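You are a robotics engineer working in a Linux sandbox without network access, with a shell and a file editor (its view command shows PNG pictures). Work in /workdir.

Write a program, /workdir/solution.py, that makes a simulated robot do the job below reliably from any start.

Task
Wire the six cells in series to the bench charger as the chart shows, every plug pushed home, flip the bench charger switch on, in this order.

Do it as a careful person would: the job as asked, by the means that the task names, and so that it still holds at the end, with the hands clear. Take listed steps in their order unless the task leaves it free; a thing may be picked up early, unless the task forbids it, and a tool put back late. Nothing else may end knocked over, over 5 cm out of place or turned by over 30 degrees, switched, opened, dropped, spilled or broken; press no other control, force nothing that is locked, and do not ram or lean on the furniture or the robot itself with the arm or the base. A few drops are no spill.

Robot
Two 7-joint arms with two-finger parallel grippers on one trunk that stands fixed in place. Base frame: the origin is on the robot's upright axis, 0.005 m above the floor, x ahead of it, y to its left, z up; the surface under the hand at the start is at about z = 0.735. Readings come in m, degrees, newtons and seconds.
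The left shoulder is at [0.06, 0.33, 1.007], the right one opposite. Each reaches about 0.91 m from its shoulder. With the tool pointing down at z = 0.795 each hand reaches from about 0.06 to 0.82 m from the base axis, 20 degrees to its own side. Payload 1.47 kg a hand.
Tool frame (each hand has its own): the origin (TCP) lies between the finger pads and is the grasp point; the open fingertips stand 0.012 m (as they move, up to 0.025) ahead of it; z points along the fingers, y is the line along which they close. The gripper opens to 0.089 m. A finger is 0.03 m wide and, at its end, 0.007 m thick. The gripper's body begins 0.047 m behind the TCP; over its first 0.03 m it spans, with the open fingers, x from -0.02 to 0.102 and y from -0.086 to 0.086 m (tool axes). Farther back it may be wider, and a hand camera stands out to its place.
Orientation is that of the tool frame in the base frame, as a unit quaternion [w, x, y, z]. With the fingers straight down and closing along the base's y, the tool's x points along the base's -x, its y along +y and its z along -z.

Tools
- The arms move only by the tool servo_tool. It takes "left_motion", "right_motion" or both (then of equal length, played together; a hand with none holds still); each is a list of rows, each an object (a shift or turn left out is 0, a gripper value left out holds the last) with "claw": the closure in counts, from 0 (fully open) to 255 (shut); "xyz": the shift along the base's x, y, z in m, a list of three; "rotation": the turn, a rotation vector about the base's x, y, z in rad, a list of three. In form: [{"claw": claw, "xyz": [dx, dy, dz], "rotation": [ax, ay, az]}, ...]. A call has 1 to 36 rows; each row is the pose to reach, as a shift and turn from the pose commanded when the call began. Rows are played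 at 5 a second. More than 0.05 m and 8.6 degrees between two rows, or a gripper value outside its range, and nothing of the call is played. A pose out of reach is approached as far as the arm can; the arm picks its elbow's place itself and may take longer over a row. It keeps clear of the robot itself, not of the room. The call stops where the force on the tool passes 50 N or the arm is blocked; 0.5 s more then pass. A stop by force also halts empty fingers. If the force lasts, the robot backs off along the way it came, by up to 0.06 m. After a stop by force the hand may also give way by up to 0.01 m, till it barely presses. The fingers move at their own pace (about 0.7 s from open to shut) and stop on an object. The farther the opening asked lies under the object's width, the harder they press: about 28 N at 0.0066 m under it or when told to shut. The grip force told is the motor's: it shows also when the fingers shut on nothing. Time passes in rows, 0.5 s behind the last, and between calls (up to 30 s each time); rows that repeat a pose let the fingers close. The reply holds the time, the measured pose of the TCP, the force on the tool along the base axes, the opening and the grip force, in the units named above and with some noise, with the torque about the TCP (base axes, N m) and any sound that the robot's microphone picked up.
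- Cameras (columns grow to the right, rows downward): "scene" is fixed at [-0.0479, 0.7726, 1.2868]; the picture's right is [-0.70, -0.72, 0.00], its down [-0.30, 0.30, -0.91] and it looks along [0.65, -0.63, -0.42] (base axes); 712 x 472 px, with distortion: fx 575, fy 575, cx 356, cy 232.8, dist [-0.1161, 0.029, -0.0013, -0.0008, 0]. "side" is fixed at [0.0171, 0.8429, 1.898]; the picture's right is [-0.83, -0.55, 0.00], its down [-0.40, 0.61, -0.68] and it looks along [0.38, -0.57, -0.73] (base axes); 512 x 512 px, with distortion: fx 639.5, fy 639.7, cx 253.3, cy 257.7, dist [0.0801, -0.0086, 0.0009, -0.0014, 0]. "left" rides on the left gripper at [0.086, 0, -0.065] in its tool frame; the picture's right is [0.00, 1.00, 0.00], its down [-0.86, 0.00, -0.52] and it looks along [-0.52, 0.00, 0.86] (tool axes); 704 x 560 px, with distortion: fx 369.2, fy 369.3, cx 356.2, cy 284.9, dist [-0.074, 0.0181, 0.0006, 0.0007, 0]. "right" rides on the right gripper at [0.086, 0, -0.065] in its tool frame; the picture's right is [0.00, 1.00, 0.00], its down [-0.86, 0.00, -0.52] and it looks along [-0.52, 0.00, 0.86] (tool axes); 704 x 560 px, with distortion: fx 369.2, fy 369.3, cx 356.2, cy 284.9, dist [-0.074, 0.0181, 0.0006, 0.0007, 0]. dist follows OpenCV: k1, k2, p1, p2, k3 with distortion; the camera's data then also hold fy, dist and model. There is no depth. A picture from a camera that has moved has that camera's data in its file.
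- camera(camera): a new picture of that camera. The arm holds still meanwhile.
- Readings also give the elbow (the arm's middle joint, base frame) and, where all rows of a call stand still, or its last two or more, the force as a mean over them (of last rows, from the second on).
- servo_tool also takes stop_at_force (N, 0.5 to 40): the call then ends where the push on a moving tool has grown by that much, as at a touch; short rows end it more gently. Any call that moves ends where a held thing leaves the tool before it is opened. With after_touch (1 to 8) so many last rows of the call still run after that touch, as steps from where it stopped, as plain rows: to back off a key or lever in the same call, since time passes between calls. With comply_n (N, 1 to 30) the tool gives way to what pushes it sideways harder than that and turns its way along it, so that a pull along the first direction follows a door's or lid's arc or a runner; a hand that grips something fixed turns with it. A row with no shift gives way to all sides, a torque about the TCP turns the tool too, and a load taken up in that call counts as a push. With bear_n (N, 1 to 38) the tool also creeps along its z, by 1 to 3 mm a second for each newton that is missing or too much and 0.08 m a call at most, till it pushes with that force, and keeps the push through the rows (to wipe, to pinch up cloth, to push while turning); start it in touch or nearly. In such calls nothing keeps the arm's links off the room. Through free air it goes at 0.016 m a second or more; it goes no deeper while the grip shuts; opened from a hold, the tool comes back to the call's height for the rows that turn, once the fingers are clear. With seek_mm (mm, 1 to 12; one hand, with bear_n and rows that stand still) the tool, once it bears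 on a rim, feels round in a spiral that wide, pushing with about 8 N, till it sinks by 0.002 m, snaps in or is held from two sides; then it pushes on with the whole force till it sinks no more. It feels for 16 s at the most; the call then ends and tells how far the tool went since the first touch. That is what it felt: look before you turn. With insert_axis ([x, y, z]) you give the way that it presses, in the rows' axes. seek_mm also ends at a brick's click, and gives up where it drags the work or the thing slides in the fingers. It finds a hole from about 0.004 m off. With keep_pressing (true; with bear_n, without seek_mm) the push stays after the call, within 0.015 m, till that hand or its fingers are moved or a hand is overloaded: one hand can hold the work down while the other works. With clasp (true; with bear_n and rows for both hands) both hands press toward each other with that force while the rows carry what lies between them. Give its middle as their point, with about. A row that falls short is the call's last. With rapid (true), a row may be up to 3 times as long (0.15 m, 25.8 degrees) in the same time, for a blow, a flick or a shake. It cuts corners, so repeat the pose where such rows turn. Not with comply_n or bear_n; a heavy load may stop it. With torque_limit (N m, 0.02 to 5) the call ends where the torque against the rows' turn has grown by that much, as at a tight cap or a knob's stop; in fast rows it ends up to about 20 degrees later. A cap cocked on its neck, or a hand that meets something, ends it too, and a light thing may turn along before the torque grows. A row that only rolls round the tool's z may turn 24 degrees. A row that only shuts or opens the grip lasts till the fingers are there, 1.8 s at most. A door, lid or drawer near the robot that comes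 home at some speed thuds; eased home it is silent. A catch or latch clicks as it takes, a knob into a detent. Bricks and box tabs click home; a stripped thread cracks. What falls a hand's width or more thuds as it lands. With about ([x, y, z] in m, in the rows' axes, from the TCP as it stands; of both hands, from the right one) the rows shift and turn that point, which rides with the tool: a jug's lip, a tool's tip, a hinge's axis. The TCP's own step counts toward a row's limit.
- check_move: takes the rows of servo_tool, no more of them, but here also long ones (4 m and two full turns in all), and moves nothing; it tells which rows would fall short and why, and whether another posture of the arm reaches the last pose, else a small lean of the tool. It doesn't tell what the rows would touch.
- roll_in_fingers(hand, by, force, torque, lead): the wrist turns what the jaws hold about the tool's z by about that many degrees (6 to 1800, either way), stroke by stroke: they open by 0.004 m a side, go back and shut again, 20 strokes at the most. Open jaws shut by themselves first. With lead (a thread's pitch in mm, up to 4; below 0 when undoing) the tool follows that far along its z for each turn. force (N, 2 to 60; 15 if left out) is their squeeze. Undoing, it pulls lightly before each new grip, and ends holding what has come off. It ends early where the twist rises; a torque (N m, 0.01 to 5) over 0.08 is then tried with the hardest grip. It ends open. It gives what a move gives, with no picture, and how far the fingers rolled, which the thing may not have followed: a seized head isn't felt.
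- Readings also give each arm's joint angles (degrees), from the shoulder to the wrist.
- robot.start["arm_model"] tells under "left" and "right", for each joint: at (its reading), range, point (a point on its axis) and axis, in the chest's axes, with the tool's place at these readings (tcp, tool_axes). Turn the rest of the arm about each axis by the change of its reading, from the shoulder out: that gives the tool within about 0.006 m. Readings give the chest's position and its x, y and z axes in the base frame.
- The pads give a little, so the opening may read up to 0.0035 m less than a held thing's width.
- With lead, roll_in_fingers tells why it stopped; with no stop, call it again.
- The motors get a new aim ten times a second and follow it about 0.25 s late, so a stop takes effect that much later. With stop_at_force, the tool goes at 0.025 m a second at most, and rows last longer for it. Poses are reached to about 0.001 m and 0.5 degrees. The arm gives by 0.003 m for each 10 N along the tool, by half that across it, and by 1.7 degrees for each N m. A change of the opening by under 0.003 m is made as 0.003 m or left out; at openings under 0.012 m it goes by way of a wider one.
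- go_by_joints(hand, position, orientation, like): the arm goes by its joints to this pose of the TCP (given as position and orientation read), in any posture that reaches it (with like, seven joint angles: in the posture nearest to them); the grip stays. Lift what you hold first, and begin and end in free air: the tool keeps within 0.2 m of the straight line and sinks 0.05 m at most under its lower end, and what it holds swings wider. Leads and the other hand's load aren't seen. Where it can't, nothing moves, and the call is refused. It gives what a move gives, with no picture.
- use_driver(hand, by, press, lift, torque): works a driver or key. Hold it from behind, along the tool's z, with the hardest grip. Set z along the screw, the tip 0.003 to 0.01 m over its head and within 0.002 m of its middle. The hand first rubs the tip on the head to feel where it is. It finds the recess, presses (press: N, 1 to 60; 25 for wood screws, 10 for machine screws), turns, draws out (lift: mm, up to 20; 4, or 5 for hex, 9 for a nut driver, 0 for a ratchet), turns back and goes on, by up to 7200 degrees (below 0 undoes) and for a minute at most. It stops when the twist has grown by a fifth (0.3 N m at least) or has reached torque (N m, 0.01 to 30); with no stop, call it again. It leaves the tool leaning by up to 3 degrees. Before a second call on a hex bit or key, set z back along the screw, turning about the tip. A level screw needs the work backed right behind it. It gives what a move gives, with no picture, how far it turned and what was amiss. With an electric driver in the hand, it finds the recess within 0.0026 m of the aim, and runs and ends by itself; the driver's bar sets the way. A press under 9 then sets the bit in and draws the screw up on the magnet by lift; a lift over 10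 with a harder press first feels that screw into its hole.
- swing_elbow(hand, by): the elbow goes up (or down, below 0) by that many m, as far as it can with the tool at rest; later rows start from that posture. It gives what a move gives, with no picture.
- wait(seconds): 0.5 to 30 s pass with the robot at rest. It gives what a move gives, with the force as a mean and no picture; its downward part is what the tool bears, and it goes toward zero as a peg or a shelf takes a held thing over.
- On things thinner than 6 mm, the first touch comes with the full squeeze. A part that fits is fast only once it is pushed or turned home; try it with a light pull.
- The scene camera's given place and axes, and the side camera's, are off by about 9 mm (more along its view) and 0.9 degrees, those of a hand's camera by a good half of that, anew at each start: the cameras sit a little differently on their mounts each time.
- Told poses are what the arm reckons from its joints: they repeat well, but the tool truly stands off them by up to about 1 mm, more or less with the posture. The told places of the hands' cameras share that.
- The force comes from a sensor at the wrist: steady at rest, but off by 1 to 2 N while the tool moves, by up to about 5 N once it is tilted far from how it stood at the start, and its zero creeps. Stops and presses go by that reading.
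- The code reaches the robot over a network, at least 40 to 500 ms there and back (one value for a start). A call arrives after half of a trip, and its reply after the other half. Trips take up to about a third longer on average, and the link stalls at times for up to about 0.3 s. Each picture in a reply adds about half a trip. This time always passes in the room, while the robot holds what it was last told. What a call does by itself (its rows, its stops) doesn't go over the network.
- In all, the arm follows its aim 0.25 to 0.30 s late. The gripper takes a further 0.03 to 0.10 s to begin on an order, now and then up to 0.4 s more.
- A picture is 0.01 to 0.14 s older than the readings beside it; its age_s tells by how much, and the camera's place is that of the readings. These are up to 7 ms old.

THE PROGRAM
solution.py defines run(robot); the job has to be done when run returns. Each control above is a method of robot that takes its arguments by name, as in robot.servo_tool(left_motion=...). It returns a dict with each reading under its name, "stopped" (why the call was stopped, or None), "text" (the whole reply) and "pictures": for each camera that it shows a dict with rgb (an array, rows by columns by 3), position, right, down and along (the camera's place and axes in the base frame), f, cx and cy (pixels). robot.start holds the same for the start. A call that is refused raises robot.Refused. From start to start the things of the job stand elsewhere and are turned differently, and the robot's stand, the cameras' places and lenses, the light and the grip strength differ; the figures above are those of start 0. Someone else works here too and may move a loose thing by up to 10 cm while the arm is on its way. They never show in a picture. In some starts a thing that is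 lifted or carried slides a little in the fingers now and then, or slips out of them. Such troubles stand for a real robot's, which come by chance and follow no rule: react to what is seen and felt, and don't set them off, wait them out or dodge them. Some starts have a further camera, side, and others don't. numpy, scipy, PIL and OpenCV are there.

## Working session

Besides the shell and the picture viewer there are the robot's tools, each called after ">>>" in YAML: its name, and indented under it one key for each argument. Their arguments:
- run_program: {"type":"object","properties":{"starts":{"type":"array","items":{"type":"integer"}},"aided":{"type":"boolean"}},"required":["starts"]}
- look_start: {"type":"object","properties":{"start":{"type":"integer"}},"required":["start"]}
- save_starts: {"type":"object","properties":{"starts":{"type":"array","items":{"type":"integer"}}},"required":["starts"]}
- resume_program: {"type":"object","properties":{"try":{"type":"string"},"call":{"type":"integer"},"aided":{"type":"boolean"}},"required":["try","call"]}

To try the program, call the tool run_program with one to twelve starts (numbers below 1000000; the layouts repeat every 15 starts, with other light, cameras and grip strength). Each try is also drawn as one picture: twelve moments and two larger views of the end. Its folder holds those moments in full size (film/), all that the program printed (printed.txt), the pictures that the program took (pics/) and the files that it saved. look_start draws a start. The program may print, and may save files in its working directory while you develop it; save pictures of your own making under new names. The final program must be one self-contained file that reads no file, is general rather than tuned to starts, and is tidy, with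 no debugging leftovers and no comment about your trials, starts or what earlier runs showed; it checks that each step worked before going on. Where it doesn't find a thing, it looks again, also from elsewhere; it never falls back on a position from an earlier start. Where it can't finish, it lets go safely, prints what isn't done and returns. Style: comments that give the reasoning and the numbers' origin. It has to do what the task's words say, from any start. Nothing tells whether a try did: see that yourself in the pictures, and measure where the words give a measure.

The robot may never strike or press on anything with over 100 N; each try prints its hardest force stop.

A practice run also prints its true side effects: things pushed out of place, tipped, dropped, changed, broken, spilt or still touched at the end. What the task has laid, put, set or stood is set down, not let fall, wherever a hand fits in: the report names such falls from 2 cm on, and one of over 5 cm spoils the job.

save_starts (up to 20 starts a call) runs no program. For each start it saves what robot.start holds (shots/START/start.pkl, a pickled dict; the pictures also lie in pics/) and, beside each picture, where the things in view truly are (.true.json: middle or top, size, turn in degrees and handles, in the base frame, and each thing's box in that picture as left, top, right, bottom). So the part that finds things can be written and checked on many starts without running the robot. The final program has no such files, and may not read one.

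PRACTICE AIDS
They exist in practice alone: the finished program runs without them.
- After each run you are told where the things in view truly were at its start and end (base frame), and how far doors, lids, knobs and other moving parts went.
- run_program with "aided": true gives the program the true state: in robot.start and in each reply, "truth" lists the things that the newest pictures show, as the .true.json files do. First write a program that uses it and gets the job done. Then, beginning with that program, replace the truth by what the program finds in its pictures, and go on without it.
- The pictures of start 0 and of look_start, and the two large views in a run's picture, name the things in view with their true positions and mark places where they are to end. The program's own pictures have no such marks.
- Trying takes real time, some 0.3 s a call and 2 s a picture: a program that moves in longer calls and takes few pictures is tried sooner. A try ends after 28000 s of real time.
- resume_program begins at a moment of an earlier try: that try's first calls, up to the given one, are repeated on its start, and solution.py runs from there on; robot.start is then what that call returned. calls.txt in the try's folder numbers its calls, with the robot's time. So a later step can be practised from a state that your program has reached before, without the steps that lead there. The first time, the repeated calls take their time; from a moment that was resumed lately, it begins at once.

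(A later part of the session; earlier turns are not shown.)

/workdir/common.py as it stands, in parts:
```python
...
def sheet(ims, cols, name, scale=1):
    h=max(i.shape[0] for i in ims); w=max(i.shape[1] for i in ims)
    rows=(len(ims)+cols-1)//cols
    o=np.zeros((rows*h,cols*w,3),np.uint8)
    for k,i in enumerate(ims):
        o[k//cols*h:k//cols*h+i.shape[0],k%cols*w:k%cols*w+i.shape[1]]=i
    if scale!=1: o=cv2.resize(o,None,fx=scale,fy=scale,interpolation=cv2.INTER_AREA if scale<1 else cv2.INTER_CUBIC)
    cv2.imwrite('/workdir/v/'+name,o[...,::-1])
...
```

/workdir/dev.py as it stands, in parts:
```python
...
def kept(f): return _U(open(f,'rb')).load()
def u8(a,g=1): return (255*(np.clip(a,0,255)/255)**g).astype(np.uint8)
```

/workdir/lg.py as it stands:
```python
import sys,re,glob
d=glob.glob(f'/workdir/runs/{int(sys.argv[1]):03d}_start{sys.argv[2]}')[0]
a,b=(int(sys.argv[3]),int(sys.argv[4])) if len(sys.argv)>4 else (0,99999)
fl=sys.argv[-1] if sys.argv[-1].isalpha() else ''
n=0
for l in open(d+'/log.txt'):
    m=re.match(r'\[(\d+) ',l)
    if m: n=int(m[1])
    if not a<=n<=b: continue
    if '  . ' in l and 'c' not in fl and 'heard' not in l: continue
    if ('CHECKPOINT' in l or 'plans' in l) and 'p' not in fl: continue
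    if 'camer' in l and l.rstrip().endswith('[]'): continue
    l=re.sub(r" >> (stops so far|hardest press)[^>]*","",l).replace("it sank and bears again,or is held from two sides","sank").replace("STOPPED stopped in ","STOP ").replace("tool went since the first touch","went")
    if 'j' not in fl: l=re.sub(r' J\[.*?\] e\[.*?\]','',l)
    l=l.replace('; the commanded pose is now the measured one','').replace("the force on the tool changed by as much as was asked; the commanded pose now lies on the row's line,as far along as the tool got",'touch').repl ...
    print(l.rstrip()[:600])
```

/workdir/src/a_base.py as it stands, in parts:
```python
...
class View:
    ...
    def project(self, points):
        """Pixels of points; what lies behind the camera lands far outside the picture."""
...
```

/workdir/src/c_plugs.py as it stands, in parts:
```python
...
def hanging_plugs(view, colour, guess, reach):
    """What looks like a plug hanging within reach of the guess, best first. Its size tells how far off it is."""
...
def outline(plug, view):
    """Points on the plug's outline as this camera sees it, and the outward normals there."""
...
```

>>> run_program:
  starts: [101,102,103,104,105,106,108,109,110,111,112,113]

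```text
start 101: the program ran to its end; ended at 1588 s after 558 calls; force stops 0; side effects: none; picture: runs/014_start101/film.png
truly, at the start (base frame, m): blue lead middle [0.506, 0.258, 0.753]; blue plug middle [0.421, 0.257, 0.756], turned -75.0 degrees; blue plug middle [0.432, 0.216, 0.756], turned -75.0 degrees; blue lead middle [0.646, 0.341, 0.753]; blue plug middle [0.564, 0.36, 0.756], turned -88.0 degrees; blue plug middle [0.565, 0.318, 0.756], turned -88.0 degrees; blue lead middle [0.526, 0.373, 0.753]; blue plug middle [0.464, 0.401, 0.756], turned -123.0 degrees; blue plug middle [0.442, 0.366, 0.756], turned -123.0 degrees; blue lead middle [0.812, 0.224, 0.753]; blue plug middle [0.733, 0.255, 0.756], turned -97.0 degrees; blue plug middle [0.728, 0.213, 0.756], turned -97.0 degrees; blue lead middle [0.862, 0.367, 0.753]; blue plug middle [0.779, 0.352, 0.756], turned -65.0 degrees; blue plug middle [0.797, 0.314, 0.756], turned -65.0 degrees; red lead middle [0.524, -0.245, 0.752]
truly, at the end (base frame, m): blue lead middle [0.708, -0.012, 0.899]; blue plug middle [0.672, 0.018, 0.857], turned 141.0 degrees; blue plug middle [0.673, -0.036, 0.857], turned -39.0 degrees; blue lead middle [0.58, 0.004, 0.943]; blue plug middle [0.581, -0.028, 0.857], turned 65.0 degrees; blue plug middle [0.586, 0.024, 0.869], turned 94.0 degrees; blue lead middle [0.699, 0.056, 0.898]; blue plug middle [0.67, 0.06, 0.857], turned 95.0 degrees; blue plug middle [0.685, 0.101, 0.857], turned -56.0 degrees; blue lead middle [0.812, 0.224, 0.753]; blue plug middle [0.733, 0.255, 0.756], turned -97.0 degrees; blue plug middle [0.728, 0.213, 0.756], turned -97.0 degrees; blue lead middle [0.862, 0.367, 0.753]; blue plug middle [0.779,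 0.352, 0.756], turned -65.0 degrees; blue plug middle [0.797, 0.314, 0.756], turned -65.0 degrees; red lead middle [0.722, -0.134, 0.884]
giving up: the plug did not snap into 5-
not done: the plug in 3-, the plug in 4+, the plug in 4-, the plug in 5+, the plug in 5-, the charger's switch
calls 558 sim 1587.8 real 4479

start 102: the program ran to its end; ended at 598 s after 259 calls; force stops 0; side effects: none; picture: runs/014_start102/film.png
truly, at the start (base frame, m): blue lead middle [0.683, 0.258, 0.741]; blue plug middle [0.604, 0.239, 0.744], turned -57.0 degrees; blue plug middle [0.627, 0.204, 0.744], turned -57.0 degrees; blue lead middle [0.671, 0.323, 0.741]; blue plug middle [0.591, 0.351, 0.744], turned -95.0 degrees; blue plug middle [0.588, 0.309, 0.744], turned -95.0 degrees; blue lead middle [0.674, 0.424, 0.741]; blue plug middle [0.59, 0.434, 0.744], turned -83.0 degrees; blue plug middle [0.595, 0.393, 0.744], turned -83.0 degrees; blue lead middle [0.81, 0.245, 0.741]; blue plug middle [0.731, 0.274, 0.744], turned -96.0 degrees; blue plug middle [0.726, 0.232, 0.744], turned -96.0 degrees; blue lead middle [0.854, 0.38, 0.741]; blue plug middle [0.77, 0.365, 0.744], turned -66.0 degrees; blue plug middle [0.787, 0.327, 0.744], turned -66.0 degrees; red lead middle [0.652, -0.296, 0.741]
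truly, at the end (base frame, m): blue lead middle [0.683, 0.258, 0.741]; blue plug middle [0.604, 0.239, 0.744], turned -57.0 degrees; blue plug middle [0.627, 0.204, 0.744], turned -57.0 degrees; blue lead middle [0.671, 0.323, 0.741]; blue plug middle [0.591, 0.351, 0.744], turned -95.0 degrees; blue plug middle [0.588, 0.309, 0.744], turned -95.0 degrees; blue lead middle [0.467, 0.039, 0.756]; blue plug middle [0.456, 0.113, 0.747], turned 169.0 degrees; blue plug middle [0.455, 0.08, 0.744], turned -32.0 degrees; blue lead middle [0.81, 0.245, 0.741]; blue plug middle [0.731, 0.274, 0.744], turned -96.0 degrees; blue plug middle [0.726, 0.232, 0.744], turned -96.0 degrees; blue lead middle [0.854, 0.38, 0.741]; blue plug middle [0.77, 0.365, 0.744], turned -66.0 degrees; blue plug middle [0.787, 0.327, 0.744], turned -66.0 degrees; red lead middle [0.774, -0.104, 0.871]
giving up: the hanging blue plug could not be measured
not done: the plug in charger-, the plug in 1-, the plug in 2+, the plug in 2-, the plug in 3+, the plug in 3-, the plug in 4+, the plug in 4-, the plug in 5+, the plug in 5-, the plug in 6+, the plug in 6-, the charger's switch
calls 259 sim 597.4 real 1628

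start 103: the program ran to its end; ended at 517 s after 253 calls; force stops 0; side effects: none; picture: runs/014_start103/film.png
truly, at the start (base frame, m): blue lead middle [0.567, 0.195, 0.747]; blue plug middle [0.487, 0.224, 0.75], turned -95.0 degrees; blue plug middle [0.483, 0.182, 0.75], turned -95.0 degrees; blue lead middle [0.661, 0.219, 0.747]; blue plug middle [0.603, 0.281, 0.75], turned -122.0 degrees; blue plug middle [0.581, 0.245, 0.75], turned -122.0 degrees; blue lead middle [0.59, 0.371, 0.747]; blue plug middle [0.505, 0.367, 0.75], turned -73.0 degrees; blue plug middle [0.518, 0.327, 0.75], turned -73.0 degrees; blue lead middle [0.865, 0.192, 0.747]; blue plug middle [0.78, 0.194, 0.75], turned -77.0 degrees; blue plug middle [0.79, 0.153, 0.75], turned -77.0 degrees; blue lead middle [0.839, 0.287, 0.747]; blue plug middle [0.756, 0.305, 0.75], turned -87.0 degrees; blue plug middle [0.758, 0.263, 0.75], turned -87.0 degrees; red lead middle [0.548, -0.315, 0.749]
truly, at the end (base frame, m): blue lead middle [0.689, -0.068, 0.933]; blue plug middle [0.696, -0.096, 0.851], turned 44.0 degrees; blue plug middle [0.691, -0.046, 0.852], turned 83.0 degrees; blue lead middle [0.661, 0.219, 0.747]; blue plug middle [0.603, 0.281, 0.75], turned -122.0 degrees; blue plug middle [0.581, 0.245, 0.75], turned -122.0 degrees; blue lead middle [0.742, 0.006, 0.896]; blue plug middle [0.713, 0.038, 0.854], turned 131.0 degrees; blue plug middle [0.701, -0.005, 0.851], turned -38.0 degrees; blue lead middle [0.865, 0.192, 0.747]; blue plug middle [0.78, 0.194, 0.75], turned -77.0 degrees; blue plug middle [0.79, 0.153, 0.75], turned -77.0 degrees; blue lead middle [0.839, 0.287, 0.747]; blue plug middle [0.756, 0.305, 0.75], turned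 -87.0 degrees; blue plug middle [0.758, 0.263, 0.75], turned -87.0 degrees; red lead middle [0.746, -0.19, 0.883]
RuntimeError: loose end
calls 253 sim 516.5 real 1298

start 104: the program ran to its end; ended at 508 s after 286 calls; force stops 0; side effects: none; picture: runs/014_start104/film.png
truly, at the start (base frame, m): blue lead middle [0.48, 0.134, 0.745]; blue plug middle [0.423, 0.127, 0.746], turned -96.0 degrees; blue plug middle [0.418, 0.085, 0.746], turned -95.0 degrees; blue lead middle [0.518, 0.322, 0.743]; blue plug middle [0.436, 0.3, 0.746], turned -60.0 degrees; blue plug middle [0.458, 0.263, 0.746], turned -60.0 degrees; blue lead middle [0.662, 0.367, 0.743]; blue plug middle [0.581, 0.39, 0.746], turned -91.0 degrees; blue plug middle [0.58, 0.348, 0.746], turned -91.0 degrees; blue lead middle [0.83, 0.197, 0.743]; blue plug middle [0.771, 0.257, 0.746], turned -121.0 degrees; blue plug middle [0.749, 0.221, 0.747], turned -121.0 degrees; blue lead middle [0.757, 0.254, 0.743]; blue plug middle [0.675, 0.275, 0.746], turned -90.0 degrees; blue plug middle [0.675, 0.233, 0.746], turned -90.0 degrees; red lead middle [0.639, -0.31, 0.743]
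truly, at the end (base frame, m): blue lead middle [0.468, 0.141, 0.781]; blue plug middle [0.405, 0.129, 0.746], turned -125.0 degrees; blue plug middle [0.477, 0.141, 0.751], turned 103.0 degrees; blue lead middle [0.62, -0.002, 0.903]; blue plug middle [0.558, -0.021, 0.843], turned -120.0 degrees; blue plug middle [0.634, -0.05, 0.852], turned -30.0 degrees; blue lead middle [0.662, 0.367, 0.743]; blue plug middle [0.581, 0.39, 0.746], turned -91.0 degrees; blue plug middle [0.58, 0.348, 0.746], turned -92.0 degrees; blue lead middle [0.83, 0.197, 0.743]; blue plug middle [0.771, 0.257, 0.746], turned -121.0 degrees; blue plug middle [0.749, 0.221, 0.747], turned -121.0 degrees; blue lead middle [0.757, 0.254, 0.743]; blue plug middle [0.675, 0.275, 0.746], turned -90.0 degrees; blue plug middle [0.675, 0.233, 0.746], turned -90.0 degrees; red lead middle [0.701, -0.133, 0.87]
giving up: the hanging blue plug could not be measured
not done: the plug in charger-, the plug in 1-, the plug in 2+, the plug in 2-, the plug in 3+, the plug in 3-, the plug in 4+, the plug in 4-, the plug in 5+, the plug in 5-, the plug in 6+, the plug in 6-, the charger's switch
calls 286 sim 507.9 real 1213

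start 105: the program ran to its end; ended at 1198 s after 390 calls; force stops 0; side effects: none; picture: runs/014_start105/film.png
truly, at the start (base frame, m): blue lead middle [0.474, 0.168, 0.747]; blue plug middle [0.409, 0.222, 0.75], turned -115.0 degrees; blue plug middle [0.391, 0.184, 0.75], turned -115.0 degrees; blue lead middle [0.584, 0.35, 0.747]; blue plug middle [0.517, 0.402, 0.75], turned -113.0 degrees; blue plug middle [0.501, 0.363, 0.75], turned -113.0 degrees; blue lead middle [0.672, 0.424, 0.747]; blue plug middle [0.612, 0.484, 0.75], turned -120.0 degrees; blue plug middle [0.591, 0.447, 0.75], turned -120.0 degrees; blue lead middle [0.816, 0.338, 0.747]; blue plug middle [0.732, 0.326, 0.75], turned -67.0 degrees; blue plug middle [0.748, 0.288, 0.75], turned -67.0 degrees; blue lead middle [0.833, 0.4, 0.747]; blue plug middle [0.763, 0.444, 0.75], turned -109.0 degrees; blue plug middle [0.748, 0.405, 0.75], turned -105.0 degrees; red lead middle [0.566, -0.226, 0.747]
truly, at the end (base frame, m): blue lead middle [0.663, 0.052, 0.933]; blue plug middle [0.671, 0.027, 0.851], turned 56.0 degrees; blue plug middle [0.663, 0.067, 0.851], turned 91.0 degrees; blue lead middle [0.66, 0.181, 0.877]; blue plug middle [0.667, 0.109, 0.851], turned 76.0 degrees; blue plug middle [0.644, 0.216, 0.771], turned 95.0 degrees; blue lead middle [0.672, 0.424, 0.747]; blue plug middle [0.612, 0.484, 0.75], turned -120.0 degrees; blue plug middle [0.591, 0.447, 0.75], turned -120.0 degrees; blue lead middle [0.816, 0.338, 0.747]; blue plug middle [0.732, 0.326, 0.75], turned -67.0 degrees; blue plug middle [0.748, 0.288, 0.75], turned -67.0 degrees; blue lead middle [0.833, 0.4, 0.747]; blue plug middle [0.763, 0.444, 0.75], turned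 -109.0 degrees; blue plug middle [0.748, 0.405, 0.75], turned -105.0 degrees; red lead middle [0.727, -0.053, 0.873]
giving up: the plug did not snap into 3+
not done: the plug in charger-, the plug in 3+, the plug in 3-, the plug in 4+, the plug in 4-, the plug in 5+, the plug in 5-, the plug in 6+, the plug in 6-, the charger's switch
calls 390 sim 1198.2 real 3350

start 106: the program ran to its end; ended at 470 s after 243 calls; force stops 0; side effects: none; picture: runs/014_start106/film.png
truly, at the start (base frame, m): blue lead middle [0.53, 0.211, 0.747]; blue plug middle [0.464, 0.262, 0.75], turned -114.0 degrees; blue plug middle [0.446, 0.224, 0.75], turned -114.0 degrees; blue lead middle [0.64, 0.313, 0.747]; blue plug middle [0.565, 0.352, 0.75], turned -102.0 degrees; blue plug middle [0.556, 0.311, 0.75], turned -102.0 degrees; blue lead middle [0.558, 0.36, 0.747]; blue plug middle [0.484, 0.402, 0.75], turned -105.0 degrees; blue plug middle [0.474, 0.361, 0.75], turned -105.0 degrees; blue lead middle [0.819, 0.248, 0.747]; blue plug middle [0.735, 0.257, 0.75], turned -82.0 degrees; blue plug middle [0.741, 0.216, 0.75], turned -82.0 degrees; blue lead middle [0.781, 0.329, 0.747]; blue plug middle [0.727, 0.395, 0.75], turned -126.0 degrees; blue plug middle [0.703, 0.361, 0.75], turned -126.0 degrees; red lead middle [0.719, -0.295, 0.746]
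truly, at the end (base frame, m): blue lead middle [0.697, -0.006, 0.932]; blue plug middle [0.698, -0.033, 0.851], turned 52.0 degrees; blue plug middle [0.696, 0.017, 0.851], turned 89.0 degrees; blue lead middle [0.533, 0.403, 0.747]; blue plug middle [0.491, 0.328, 0.75], turned -16.0 degrees; blue plug middle [0.535, 0.319, 0.75], turned -15.0 degrees; blue lead middle [0.69, 0.083, 0.933]; blue plug middle [0.696, 0.059, 0.851], turned 58.0 degrees; blue plug middle [0.699, 0.099, 0.853], turned 91.0 degrees; blue lead middle [0.819, 0.248, 0.747]; blue plug middle [0.735, 0.257, 0.75], turned -82.0 degrees; blue plug middle [0.741, 0.216, 0.75], turned -82.0 degrees; blue lead middle [0.781, 0.329, 0.747]; blue plug middle [0.727, 0.395, 0.75], turned -126.0 degrees; blue plug middle [0.703, 0.361, 0.75], turned -126.0 degrees; red lead middle [0.753, -0.117, 0.874]
RuntimeError: loose end
calls 243 sim 470.3 real 1134

start 108: the program ran to its end; ended at 534 s after 283 calls; force stops 0; side effects: none; picture: runs/014_start108/film.png
truly, at the start (base frame, m): blue lead middle [0.569, 0.198, 0.745]; blue plug middle [0.501, 0.241, 0.748], turned -117.0 degrees; blue plug middle [0.482, 0.204, 0.748], turned -117.0 degrees; blue lead middle [0.676, 0.322, 0.745]; blue plug middle [0.59, 0.329, 0.748], turned -75.0 degrees; blue plug middle [0.601, 0.289, 0.748], turned -75.0 degrees; blue lead middle [0.565, 0.423, 0.745]; blue plug middle [0.482, 0.407, 0.748], turned -65.0 degrees; blue plug middle [0.5, 0.369, 0.748], turned -65.0 degrees; blue lead middle [0.838, 0.19, 0.745]; blue plug middle [0.774, 0.245, 0.748], turned -116.0 degrees; blue plug middle [0.756, 0.207, 0.748], turned -116.0 degrees; blue lead middle [0.787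, 0.322, 0.745]; blue plug middle [0.731, 0.385, 0.748], turned -124.0 degrees; blue plug middle [0.707, 0.351, 0.748], turned -124.0 degrees; red lead middle [0.532, -0.267, 0.744]
truly, at the end (base frame, m): blue lead middle [0.569, 0.198, 0.745]; blue plug middle [0.501, 0.241, 0.748], turned -117.0 degrees; blue plug middle [0.482, 0.204, 0.748], turned -117.0 degrees; blue lead middle [0.676, 0.322, 0.745]; blue plug middle [0.59, 0.329, 0.748], turned -75.0 degrees; blue plug middle [0.601, 0.289, 0.748], turned -75.0 degrees; blue lead middle [0.503, 0.018, 0.757]; blue plug middle [0.459, 0.036, 0.748], turned 150.0 degrees; blue plug middle [0.479, -0.049, 0.75], turned 17.0 degrees; blue lead middle [0.838, 0.19, 0.745]; blue plug middle [0.774, 0.245, 0.748], turned -116.0 degrees; blue plug middle [0.756, 0.207, 0.748], turned -116.0 degrees; blue lead middle [0.787, 0.322, 0.745]; blue plug middle [0.731, 0.385, 0.748], turned -124.0 degrees; blue plug middle [0.707, 0.351, 0.748], turned -124.0 degrees; red lead middle [0.732, -0.132, 0.874]
giving up: the hanging blue plug could not be measured
not done: the plug in charger-, the plug in 1-, the plug in 2+, the plug in 2-, the plug in 3+, the plug in 3-, the plug in 4+, the plug in 4-, the plug in 5+, the plug in 5-, the plug in 6+, the plug in 6-, the charger's switch
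calls 283 sim 534.3 real 1260

start 109: the program ran to its end; ended at 951 s after 507 calls; force stops 0; side effects: none; picture: runs/014_start109/film.png
truly, at the start (base frame, m): blue lead middle [0.667, 0.196, 0.744]; blue plug middle [0.607, 0.248, 0.747], turned -118.0 degrees; blue plug middle [0.587, 0.211, 0.747], turned -118.0 degrees; blue lead middle [0.699, 0.295, 0.744]; blue plug middle [0.624, 0.337, 0.747], turned -101.0 degrees; blue plug middle [0.616, 0.296, 0.747], turned -101.0 degrees; blue lead middle [0.514, 0.383, 0.744]; blue plug middle [0.434, 0.413, 0.747], turned -96.0 degrees; blue plug middle [0.43, 0.371, 0.747], turned -96.0 degrees; blue lead middle [0.798, 0.203, 0.744]; blue plug middle [0.725, 0.238, 0.747], turned -109.0 degrees; blue plug middle [0.712, 0.199, 0.747], turned -110.0 degrees; blue lead middle [0.801, 0.355, 0.744]; blue plug middle [0.717, 0.363, 0.747], turned -81.0 degrees; blue plug middle [0.723, 0.322, 0.747], turned -81.0 degrees; red lead middle [0.643, -0.311, 0.746]
truly, at the end (base frame, m): blue lead middle [0.62, -0.031, 0.899]; blue plug middle [0.58, -0.009, 0.848], turned 160.0 degrees; blue plug middle [0.586, -0.054, 0.848], turned -37.0 degrees; blue lead middle [0.654, 0.063, 0.928]; blue plug middle [0.672, 0.038, 0.848], turned 45.0 degrees; blue plug middle [0.662, 0.085, 0.848], turned 85.0 degrees; blue lead middle [0.677, -0.028, 0.928]; blue plug middle [0.662, -0.048, 0.848], turned 72.0 degrees; blue plug middle [0.672, -0.004, 0.85], turned 43.0 degrees; blue lead middle [0.642, 0.11, 0.901]; blue plug middle [0.666, 0.127, 0.848], turned 107.0 degrees; blue plug middle [0.58, 0.126, 0.848], turned -2.0 degrees; blue lead middle [0.612, 0.052, 0.89]; blue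 plug middle [0.582, 0.084, 0.848], turned 130.0 degrees; blue plug middle [0.574, 0.033, 0.848], turned -26.0 degrees; red lead middle [0.735, -0.133, 0.88]
all plugs are home and the charger is on
calls 507 sim 951.2 real 2238

start 110: the program ran to its end; ended at 330 s after 181 calls; force stops 0; side effects: none; picture: runs/014_start110/film.png
truly, at the start (base frame, m): blue lead middle [0.663, 0.312, 0.734]; blue plug middle [0.583, 0.341, 0.737], turned -95.0 degrees; blue plug middle [0.579, 0.299, 0.737], turned -95.0 degrees; blue lead middle [0.496, 0.373, 0.734]; blue plug middle [0.411, 0.368, 0.737], turned -72.0 degrees; blue plug middle [0.424, 0.328, 0.737], turned -72.0 degrees; blue lead middle [0.505, 0.498, 0.734]; blue plug middle [0.422, 0.484, 0.737], turned -66.0 degrees; blue plug middle [0.439, 0.446, 0.737], turned -66.0 degrees; blue lead middle [0.826, 0.325, 0.734]; blue plug middle [0.742, 0.311, 0.737], turned -66.0 degrees; blue plug middle [0.759, 0.273, 0.737], turned -66.0 degrees; blue lead middle [0.779, 0.387, 0.734]; blue plug middle [0.712, 0.439, 0.737], turned -113.0 degrees; blue plug middle [0.696, 0.4, 0.737], turned -113.0 degrees; red lead middle [0.534, -0.167, 0.734]
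truly, at the end (base frame, m): blue lead middle [0.663, 0.312, 0.734]; blue plug middle [0.583, 0.341, 0.737], turned -95.0 degrees; blue plug middle [0.579, 0.299, 0.737], turned -95.0 degrees; blue lead middle [0.496, 0.373, 0.734]; blue plug middle [0.411, 0.368, 0.737], turned -72.0 degrees; blue plug middle [0.424, 0.328, 0.737], turned -72.0 degrees; blue lead middle [0.505, 0.498, 0.734]; blue plug middle [0.422, 0.484, 0.737], turned -66.0 degrees; blue plug middle [0.439, 0.446, 0.737], turned -66.0 degrees; blue lead middle [0.826, 0.325, 0.734]; blue plug middle [0.742, 0.311, 0.737], turned -66.0 degrees; blue plug middle [0.759, 0.273, 0.737], turned -66.0 degrees; blue lead middle [0.779, 0.387, 0.734]; blue plug middle [0.712, 0.439, 0.737], turned -113.0 degrees; blue plug middle [0.696, 0.4, 0.737], turned -113.0 degrees; red lead middle [0.461, -0.033, 0.746]
giving up: the hanging red plug could not be measured
not done: the plug in charger+, the plug in charger-, the plug in 1+, the plug in 1-, the plug in 2+, the plug in 2-, the plug in 3+, the plug in 3-, the plug in 4+, the plug in 4-, the plug in 5+, the plug in 5-, the plug in 6+, the plug in 6-, the charger's switch
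calls 181 sim 329.3 real 674

start 111: the program ran to its end; ended at 247 s after 174 calls; force stops 0; side effects: none; picture: runs/014_start111/film.png
truly, at the start (base frame, m): blue lead middle [0.48, 0.267, 0.74]; blue plug middle [0.417, 0.322, 0.743], turned -117.0 degrees; blue plug middle [0.398, 0.285, 0.743], turned -117.0 degrees; blue lead middle [0.642, 0.363, 0.74]; blue plug middle [0.563, 0.393, 0.743], turned -96.0 degrees; blue plug middle [0.558, 0.352, 0.743], turned -96.0 degrees; blue lead middle [0.501, 0.43, 0.74]; blue plug middle [0.419, 0.453, 0.743], turned -92.0 degrees; blue plug middle [0.418, 0.412, 0.743], turned -92.0 degrees; blue lead middle [0.789, 0.346, 0.74]; blue plug middle [0.706, 0.365, 0.743], turned -88.0 degrees; blue plug middle [0.707, 0.323, 0.743], turned -89.0 degrees; blue lead middle [0.858, 0.426, 0.74]; blue plug middle [0.776, 0.447, 0.743], turned -90.0 degrees; blue plug middle [0.776, 0.405, 0.743], turned -90.0 degrees; red lead middle [0.564, -0.194, 0.74]
truly, at the end (base frame, m): blue lead middle [0.48, 0.267, 0.74]; blue plug middle [0.417, 0.322, 0.743], turned -117.0 degrees; blue plug middle [0.398, 0.285, 0.743], turned -117.0 degrees; blue lead middle [0.642, 0.363, 0.74]; blue plug middle [0.563, 0.393, 0.743], turned -96.0 degrees; blue plug middle [0.558, 0.352, 0.743], turned -96.0 degrees; blue lead middle [0.501, 0.43, 0.74]; blue plug middle [0.419, 0.453, 0.743], turned -92.0 degrees; blue plug middle [0.418, 0.412, 0.743], turned -92.0 degrees; blue lead middle [0.789, 0.346, 0.74]; blue plug middle [0.706, 0.365, 0.743], turned -88.0 degrees; blue plug middle [0.707, 0.323, 0.743], turned -89.0 degrees; blue lead middle [0.858, 0.426, 0.74]; blue plug middle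 [0.776, 0.447, 0.743], turned -90.0 degrees; blue plug middle [0.776, 0.405, 0.743], turned -90.0 degrees; red lead middle [0.526, -0.026, 0.748]
giving up: the hanging red plug could not be measured
not done: the plug in charger+, the plug in charger-, the plug in 1+, the plug in 1-, the plug in 2+, the plug in 2-, the plug in 3+, the plug in 3-, the plug in 4+, the plug in 4-, the plug in 5+, the plug in 5-, the plug in 6+, the plug in 6-, the charger's switch
calls 174 sim 246.7 real 569

start 112: the program ran to its end; ended at 1221 s after 553 calls; force stops 0; side effects: none; picture: runs/014_start112/film.png
truly, at the start (base frame, m): blue lead middle [0.548, 0.128, 0.763]; blue plug middle [0.492, 0.095, 0.74], turned -56.0 degrees; blue plug middle [0.515, 0.06, 0.74], turned -57.0 degrees; blue lead middle [0.525, 0.326, 0.739]; blue plug middle [0.445, 0.293, 0.74], turned -56.0 degrees; blue plug middle [0.475, 0.26, 0.741], turned -50.0 degrees; blue lead middle [0.525, 0.332, 0.74]; blue plug middle [0.469, 0.397, 0.74], turned -128.0 degrees; blue plug middle [0.45, 0.367, 0.741], turned -128.0 degrees; blue lead middle [0.798, 0.197, 0.737]; blue plug middle [0.714, 0.207, 0.74], turned -82.0 degrees; blue plug middle [0.719, 0.166, 0.74], turned -83.0 degrees; blue lead middle [0.852, 0.332, 0.737]; blue plug middle [0.768, 0.321, 0.74], turned -68.0 degrees; blue plug middle [0.783, 0.282, 0.74], turned -68.0 degrees; red lead middle [0.664, -0.344, 0.737]
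truly, at the end (base frame, m): blue lead middle [0.567, -0.04, 0.887]; blue plug middle [0.595, -0.02, 0.841], turned 1.0 degrees; blue plug middle [0.591, -0.066, 0.843], turned 101.0 degrees; blue lead middle [0.716, 0.023, 0.882]; blue plug middle [0.682, 0.051, 0.841], turned 131.0 degrees; blue plug middle [0.68, 0.004, 0.841], turned -31.0 degrees; blue lead middle [0.655, -0.058, 0.91]; blue plug middle [0.68, -0.076, 0.841], turned 53.0 degrees; blue plug middle [0.679, -0.037, 0.842], turned 113.0 degrees; blue lead middle [0.653, 0.125, 0.846]; blue plug middle [0.664, 0.132, 0.755], turned 123.0 degrees; blue plug middle [0.596, 0.111, 0.841], turned -28.0 degrees; blue lead middle [0.628, 0.043, 0.881]; blue plug middle [0.594, 0.069, 0.841], turned 128.0 degrees; blue plug middle [0.594, 0.021, 0.841], turned -25.0 degrees; red lead middle [0.732, -0.16, 0.862]
RuntimeError: loose end
calls 553 sim 1220.7 real 3341

start 113: the program ran to its end; ended at 703 s after 372 calls; force stops 0; side effects: none; picture: runs/014_start113/film.png
truly, at the start (base frame, m): blue lead middle [0.573, 0.234, 0.753]; blue plug middle [0.496, 0.269, 0.756], turned -100.0 degrees; blue plug middle [0.489, 0.228, 0.756], turned -100.0 degrees; blue lead middle [0.695, 0.379, 0.753]; blue plug middle [0.611, 0.367, 0.756], turned -65.0 degrees; blue plug middle [0.629, 0.33, 0.756], turned -65.0 degrees; blue lead middle [0.555, 0.342, 0.753]; blue plug middle [0.479, 0.378, 0.756], turned -101.0 degrees; blue plug middle [0.471, 0.337, 0.756], turned -101.0 degrees; blue lead middle [0.794, 0.266, 0.753]; blue plug middle [0.717, 0.301, 0.756], turned -100.0 degrees; blue plug middle [0.71, 0.26, 0.756], turned -100.0 degrees; blue lead middle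 [0.825, 0.429, 0.753]; blue plug middle [0.743, 0.407, 0.756], turned -60.0 degrees; blue plug middle [0.764, 0.371, 0.756], turned -61.0 degrees; red lead middle [0.572, -0.154, 0.753]
truly, at the end (base frame, m): blue lead middle [0.509, 0.0, 0.764]; blue plug middle [0.446, 0.053, 0.758], turned 144.0 degrees; blue plug middle [0.475, -0.055, 0.758], turned 50.0 degrees; blue lead middle [0.695, 0.379, 0.753]; blue plug middle [0.611, 0.367, 0.756], turned -65.0 degrees; blue plug middle [0.629, 0.33, 0.756], turned -65.0 degrees; blue lead middle [0.709, 0.028, 0.938]; blue plug middle [0.706, 0.001, 0.857], turned 44.0 degrees; blue plug middle [0.714, 0.052, 0.857], turned 90.0 degrees; blue lead middle [0.794, 0.266, 0.753]; blue plug middle [0.717, 0.301, 0.756], turned -100.0 degrees; blue plug middle [0.71, 0.26, 0.756], turned -100.0 degrees; blue lead middle [0.825, 0.429, 0.753]; blue plug middle [0.743, 0.407, 0.756], turned -60.0 degrees; blue plug middle [0.764, 0.371, 0.756], turned -61.0 degrees; red lead middle [0.678, -0.119, 0.916]
giving up: the hanging blue plug could not be measured
not done: the plug in charger-, the plug in 2-, the plug in 3+, the plug in 3-, the plug in 4+, the plug in 4-, the plug in 5+, the plug in 5-, the plug in 6+, the plug in 6-, the charger's switch
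calls 372 sim 702.6 real 1844
```

```bash
cd /workdir; python sm.py 14 t | cut -c1-200; grep -h "\] push " runs/014_*/log.txt | awk '{print $4,$NF}' | sort | uniq -c
```

```text
== runs/014_start101
   !![165] NOTE no snap; depth 0.015638569385693524
   !![229] NOTE no snap; depth 0.01465499913926116
   !![249] NOTE no snap; depth 0.014085320243269028
   !![396] NOTE no snap; depth 0.014746636561163484
   !![407] TROUBLE the plug did not snap into 5-
   !![424] NOTE no snap; depth 0.014366560456958721
   !![434] TROUBLE the plug did not snap into 5-
   !![451] NOTE no snap; depth 0.015479278114647332
   !![462] TROUBLE the plug did not snap into 5-
   !![479] NOTE no snap; depth 0.014245876853891448
   !![490] TROUBLE the plug did not snap into 5-
   !![508] NOTE no snap; depth 0.01538418329424951
   !![519] TROUBLE the plug did not snap into 5-
   !![536] NOTE no snap; depth 0.013916678286183148
   !![547] TROUBLE the plug did not snap into 5-
   
== runs/014_start102
   !![99] NOTE no snap; depth 0.01780849823310804
   !![163] NOTE no snap; depth 0.006615255506664308
   !![164] TROUBLE the plug did not snap into 1-
   !![183] NOTE no snap; depth 0.0070183039354291266
   !![189] TROUBLE the plug slipped out of the right hand
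   !![196] TROUBLE a move of the right hand fell short (out of reach)
   !![213] TROUBLE the hanging blue plug could not be measured
   !![230] TROUBLE the hanging blue plug could not be measured
   !![247] TROUBLE the hanging blue plug could not be measured
   
== runs/014_start103
   !![103] NOTE no snap; depth 0.015069922353752596
   !![240] NOTE no snap; depth 0.01667096918329325
   !![243] TROUBLE a move of the left hand fell short (out of reach)
   !![253] Traceback (most recent call last):
   
== runs/014_start104
   !![158] NOTE no snap; depth 0.015494605224381397
   !![161] TROUBLE a move of the right hand fell short (out of reach)
   ![169] STOPPED stopped in row 14 (left hand): the held thing left the tool; the commanded pose is now the measured one >> heard: thud
   !![169] TROUBLE a move of the left hand fell short (stopped in row 14 (left hand): the held thing left the tool; the commanded pose is now the measured one)
   !![223] TROUBLE a blue plug sits badly in the fingers
   !![240] TROUBLE the hanging blue plug could not be measured
   !![257] TROUBLE the hanging blue plug could not be measured
   !![274] TROUBLE the hanging blue plug could not be measured
   
== runs/014_start105
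   !![225] NOTE no snap; depth 0.014777212929615202
   !![236] TROUBLE the plug did not snap into 3+
   !![253] NOTE no snap; depth 0.01506466206824253
   !![264] TROUBLE the plug did not snap into 3+
   !![281] NOTE no snap; depth 0.01402617024938213
   !![292] TROUBLE the plug did not snap into 3+
   !![311] NOTE no snap; depth 0.01492916073540862
   !![322] TROUBLE the plug did not snap into 3+
   !![340] NOTE no snap; depth 0.013291103245841485
   !![350] TROUBLE the plug did not snap into 3+
   !![367] NOTE no snap; depth 0.007848737907900638
   !![379] TROUBLE the plug did not snap into 3+
   
== runs/014_start106
   !![230] NOTE no snap; depth 0.016592285790587802
   !![233] TROUBLE a move of the left hand fell short (out of reach)
   !![243] Traceback (most recent call last):
   
== runs/014_start108
   !![94] NOTE no snap; depth 0.016145083887339595
   !![169] NOTE no snap; depth 0.015924906820414364
   !![172] TROUBLE a move of the right hand fell short (out of reach)
   !![199] TROUBLE a blue plug sits badly in the fingers
   !![220] TROUBLE the hanging blue plug could not be measured
   !![237] TROUBLE the hanging blue plug could not be measured
   !![254] TROUBLE the hanging blue plug could not be measured
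   !![271] TROUBLE the hanging blue plug could not be measured
   
== runs/014_start109
   !![115] TROUBLE the hanging blue plug could not be measured
   
== runs/014_start110
   !![56] TROUBLE the fingers missed the hanging red plug
   !![95] TROUBLE a red plug sits badly in the fingers
   !![118] TROUBLE the hanging red plug could not be measured
   !![135] TROUBLE the hanging red plug could not be measured
   !![152] TROUBLE the hanging red plug could not be measured
   !![169] TROUBLE the hanging red plug could not be measured
   
== runs/014_start111
   !![75] TROUBLE a red plug sits badly in the fingers
   !![94] TROUBLE the hanging red plug could not be measured
   !![111] TROUBLE the hanging red plug could not be measured
   !![128] TROUBLE the hanging red plug could not be measured
   !![145] TROUBLE the hanging red plug could not be measured
   !![162] TROUBLE the hanging red plug could not be measured
   
== runs/014_start112
   !![221] NOTE no snap; depth 0.015009919294857954
   !![242] NOTE no snap; depth 0.015238400654084772
   !![322] NOTE no snap; depth 0.01706337823423154
   !![384] NOTE no snap; depth 0.016964641269086034
   !![517] NOTE no snap; depth 0.016868640214309893
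   !![537] NOTE no snap; depth 0.018
   !![543] TROUBLE the plug slipped out of the left hand
   !![553] Traceback (most recent call last):
   
== runs/014_start113
   !![84] TROUBLE a red plug sits badly in the fingers
   !![107] TROUBLE a red plug sits badly in the fingers
   !![193] NOTE no snap; depth 0.014730321470769692
   !![266] NOTE no snap; depth 0.014157540595818419
   !![269] TROUBLE a move of the right hand fell short (out of reach)
   !![292] TROUBLE a blue plug sits badly in the fingers
   !![309] TROUBLE the hanging blue plug could not be measured
   !![326] TROUBLE the hanging blue plug could not be measured
   !![343] TROUBLE the hanging blue plug could not be measured
   !![360] TROUBLE the hanging blue plug could not be measured
   
     80 16 False
     27 16 True
     56 26 False
     22 26 True
     45 37 False
     11 37 True
```

```bash
cd /workdir && python lg.py 14 106 220 234 c | cut -c1-270 | grep -v "\] push "; python lg.py 14 109 150 175 c | grep -E "bear|entered" | cut -c1-250
```

```text
[220 408]   . servo  5s | L [0.6963,0.115,0.9209] F[-0.1,0.4,-0.1] op 0.0117/28
[222 408] again left Plug([0.0132 0.0001 0.032 ], [-0.688  0.003 -0.726], 0.96) tip moved [ 0.0007 -0.0004 -0.0002]
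[222 408] socket moved 3+ [-0.0004 -0.0001  0.    ]
[223 411]   . servo  6s | L [0.6962,0.1156,0.8932] F[0.0,0.4,-0.3] op 0.0117/28
[224 413]   . servo  3s | L [0.696,0.1153,0.8933] F[0.0,0.2,-0.2] op 0.0117/28
[225 415]   . servo {'stop_at_force': 4} 5s | L [0.6961,0.1152,0.8848] F[0.9,0.2,0.9] op 0.0117/28 STOP row 6 (left hand): touch
[225 415] entered [-0.0003 -0.0001  0.0058] [0.9 0.2 0.9]
[226 418]   . servo {'bear_n': 16,'seek_mm': 4} 9s | L [0.6965,0.1156,0.8768] F[0.8,-0.1,0.8] op 0.0117/28 STOP row 2 (left hand): sank >> the left went: [0.0003,0.0004,-0.007]
[227 435]   . servo {'bear_n': 26,'seek_mm': 4} 55s | L [0.697,0.1148,0.8758] F[-4.7,-2.5,6.1] op 0.0117/27 >> the left went: [0.0006,-0.0005,-0.0012]
[228 451]   . servo {'bear_n': 37,'seek_mm': 4} 51s | L [0.6877,0.108,0.8737] F[-0.2,1.4,8.2] op 0.0117/28 >> the left went: [-0.0092,-0.0071,-0.0019]
[230 451] again left Plug([0.0158 0.0002 0.0284], [-0.735 -0.003 -0.678], 0.43) tip moved [ 0.0041 -0.0002 -0.0047]
[230 451] NOTE no snap; depth 0.016592285790587802
[231 454]   . servo  4s | L [0.6878,0.1081,0.8737] F[0.0,0.3,0.2] op 0.0156/0
[232 455]   . servo  4s | L [0.6925,0.1101,0.8686] F[-3.1,-2.2,0.5] op 0.0165/2
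[233 457]   . servo  5s | L [0.6902,0.1115,0.874] F[0.2,0.6,0.0] op 0.0156/0
[233 457] TROUBLE a move of the left hand fell short (out of reach)
[160 267] entered [ 0.0002 -0.0001  0.0058] [-0.5  0.  -0.4]
[161 270]   . servo {'bear_n': 16,'seek_mm': 4} 10s | R [0.664,-0.0505,0.8768] F[-0.6,0.4,0.5] op 0.0121/28 STOP row 2 (right hand): sank >> the right went: [-0.0004,0.0004,-0.0072]
[162 283]   . servo {'bear_n': 26,'seek_mm': 4} 44s | R [0.6543,-0.051,0.8758] F[3.5,-3.6,8.1] op 0.0117/28 >> the right went: [-0.0092,-0.0004,-0.0011]
[163 297]   . servo {'bear_n': 37,'seek_mm': 4} 55s | R [0.6514,-0.0465,0.8718] F[-1.6,-0.4,0.0] op 0.0117/28 STOP row 2 (right hand): sank >> the right went: [-0.0031,0.0045,-0.0038] >> heard: snap
[172 310] entered [ 0.0007 -0.0003  0.0007] [-0.8 -0.7 -0.7]
[173 314]   . servo {'bear_n': 16,'seek_mm': 4} 11s | L [0.6681,0.0081,0.8742] F[-0.2,-1.2,0.0] op 0.0121/28 STOP row 2 (left hand): sank >> the left went: [-0.0011,0.0021,-0.0137]
[174 322]   . servo {'bear_n': 26,'seek_mm': 4} 26s | L [0.6655,0.0077,0.8711] F[0.7,-1.8,-0.5] op 0.0121/28 STOP row 2 (left hand): sank >> the left went: [-0.0027,-0.0005,-0.0034] >> heard: snap
```

```bash
cd /workdir && for s in 111 110 113; do python sm.py 14 $s | cut -c1-220 | grep -v '!!'; done; cat > hv.py <<'E'
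"""hv.py RUN START:CALL ...  shows the hanging views up to that call"""
from dev import *
ims=[]
for a in sys.argv[2:]:
    s,c=a.split(':');fs=[f for f in sorted(glob.glob('runs/%03d_start%s/k*_hang.pk'%(int(sys.argv[1]),s))) if int(os.path.basename(f)[1:5])<=int(c)][-3:]
    for f in fs:
        v,c,g,r=kept(f); p=hanging_plugs(v,c,g,r); o=u8(v.rgb).copy(); print(f,p[:1],g)
        if p:
            for q in v.project(outline(p[0],v)[0]): cv2.circle(o,tuple(q.astype(int).tolist()),1,(255,255,0),-1)
        ims.append(o[::-1,::-1][:400,100:600])
sheet(ims,3,'a.png',0.8)
E
python hv.py 14 111:94 110:118 108:220
```

```text
== runs/014_start111
[37] pick(0.44,-0.21 s0.94) [53]lean13@-53 s0.94 [69]lean14@4 s0.98 R44 s0.89 L45 s0.79
    [94]lean38@-101 s0.89
    [111]lean38@-101 s0.89
    [128]lean38@-101 s0.89
    [145]lean38@-101 s0.91
    [162]lean38@-101 s0.91
   
== runs/014_start110
[37] pick(0.42,-0.14 s0.97) [53]lean22@-76 s0.85
    [73]lean19@-73 s0.79 [89]lean6@83 s0.94 R39 s0.91 L31 s0.31
    [118]lean42@-62 s0.83
    [135]lean41@-60 s0.98
    [152]lean41@-61 s0.91
    [169]lean41@-61 s0.85
   
== runs/014_start113
[37] pick(0.48,-0.23 s0.95) [52]lean0@148 s1.00 [78]lean19@-35 s0.98 R40 s0.62 L39 s1.00
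    [101]lean19@18 s0.94 R48 s0.97 L39 s1.00
    R48 s0.93 L39 s1.00 ag(1.6,-0.1 s1.00) [117]c+(0.3) in5 P16 P26>19(4.6,-1.9) ag(0.3,-0.1 s1.00) [128]1+(0.1) in2 P16 P26 P37>19(0.4,1.7)
[144] pick(0.46,0.34 s0.92) [159]lean9@-115 s0.94 [175]lean10@-43 s1.00 R38 s0.90 L41 s1.00 ag(0.9,-0.8 s0.93) [184]1-(1.8) in2 P16 P26 P37 ag(0.5,-1.4 s0.55)
    P16 P26 P37>20(15.1,-5.7) ag(0.2,-0.1 s0.97) [206]2+(2.8) in7 P16 P26>20(-0.4,5.4)
[219] pick(0.48,0.27 s0.91) [234]lean9@-23 s0.96 [250]lean17@3 s1.00 R39 s0.86 L39 s1.00 ag(-0.4,0.2 s0.90) [259]2-(5.4) in5 P16 P26 P37 ag(-6.6,4.0 s0.54)
    [286]lean22@-43 s0.96 R43 s0.87 L50 s0.29
    [309]lean42@20 s0.40
    [326]lean42@30 s0.49
    [343]lean39@-3 s0.49
    [360]lean45@2 s1.00
   
runs/014_start111/k0090_hang.pk [Plug([0.4625 0.046  0.8589], [-0.301 -0.068  0.951], 0.89)] [0.44  0.07  0.869]
runs/014_start111/k0092_hang.pk [Plug([0.4423 0.0508 0.8595], [0. 0. 1.], 0.84)] [0.4579 0.045  0.8731]
runs/014_start111/k0094_hang.pk [Plug([0.463  0.064  0.8612], [-0.376 -0.156  0.914], 0.85)] [0.4423 0.0508 0.8745]
runs/014_start110/k0114_hang.pk [Plug([0.455  0.0446 0.8682], [0.203 0.047 0.978], 0.87)] [0.44   0.07   0.8606]
runs/014_start110/k0116_hang.pk [Plug([0.4373 0.07   0.8698], [ 0.499 -0.036  0.866], 0.88)] [0.4581 0.0453 0.8828]
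runs/014_start110/k0118_hang.pk [Plug([0.4613 0.0581 0.8663], [0. 0. 1.], 0.83)] [0.4448 0.0694 0.8828]
runs/014_start108/k0216_hang.pk [Plug([0.4254 0.0923 0.9215], [0.571 0.141 0.809], 0.63)] [0.44   0.07   0.9327]
runs/014_start108/k0218_hang.pk [Plug([0.4241 0.0985 0.9228], [0.588 0.005 0.809], 0.62)] [0.4339 0.0945 0.9337]
runs/014_start108/k0220_hang.pk [Plug([0.4335 0.0792 0.9207], [0.515 0.283 0.809], 0.65)] [0.4329 0.0986 0.9349]
```

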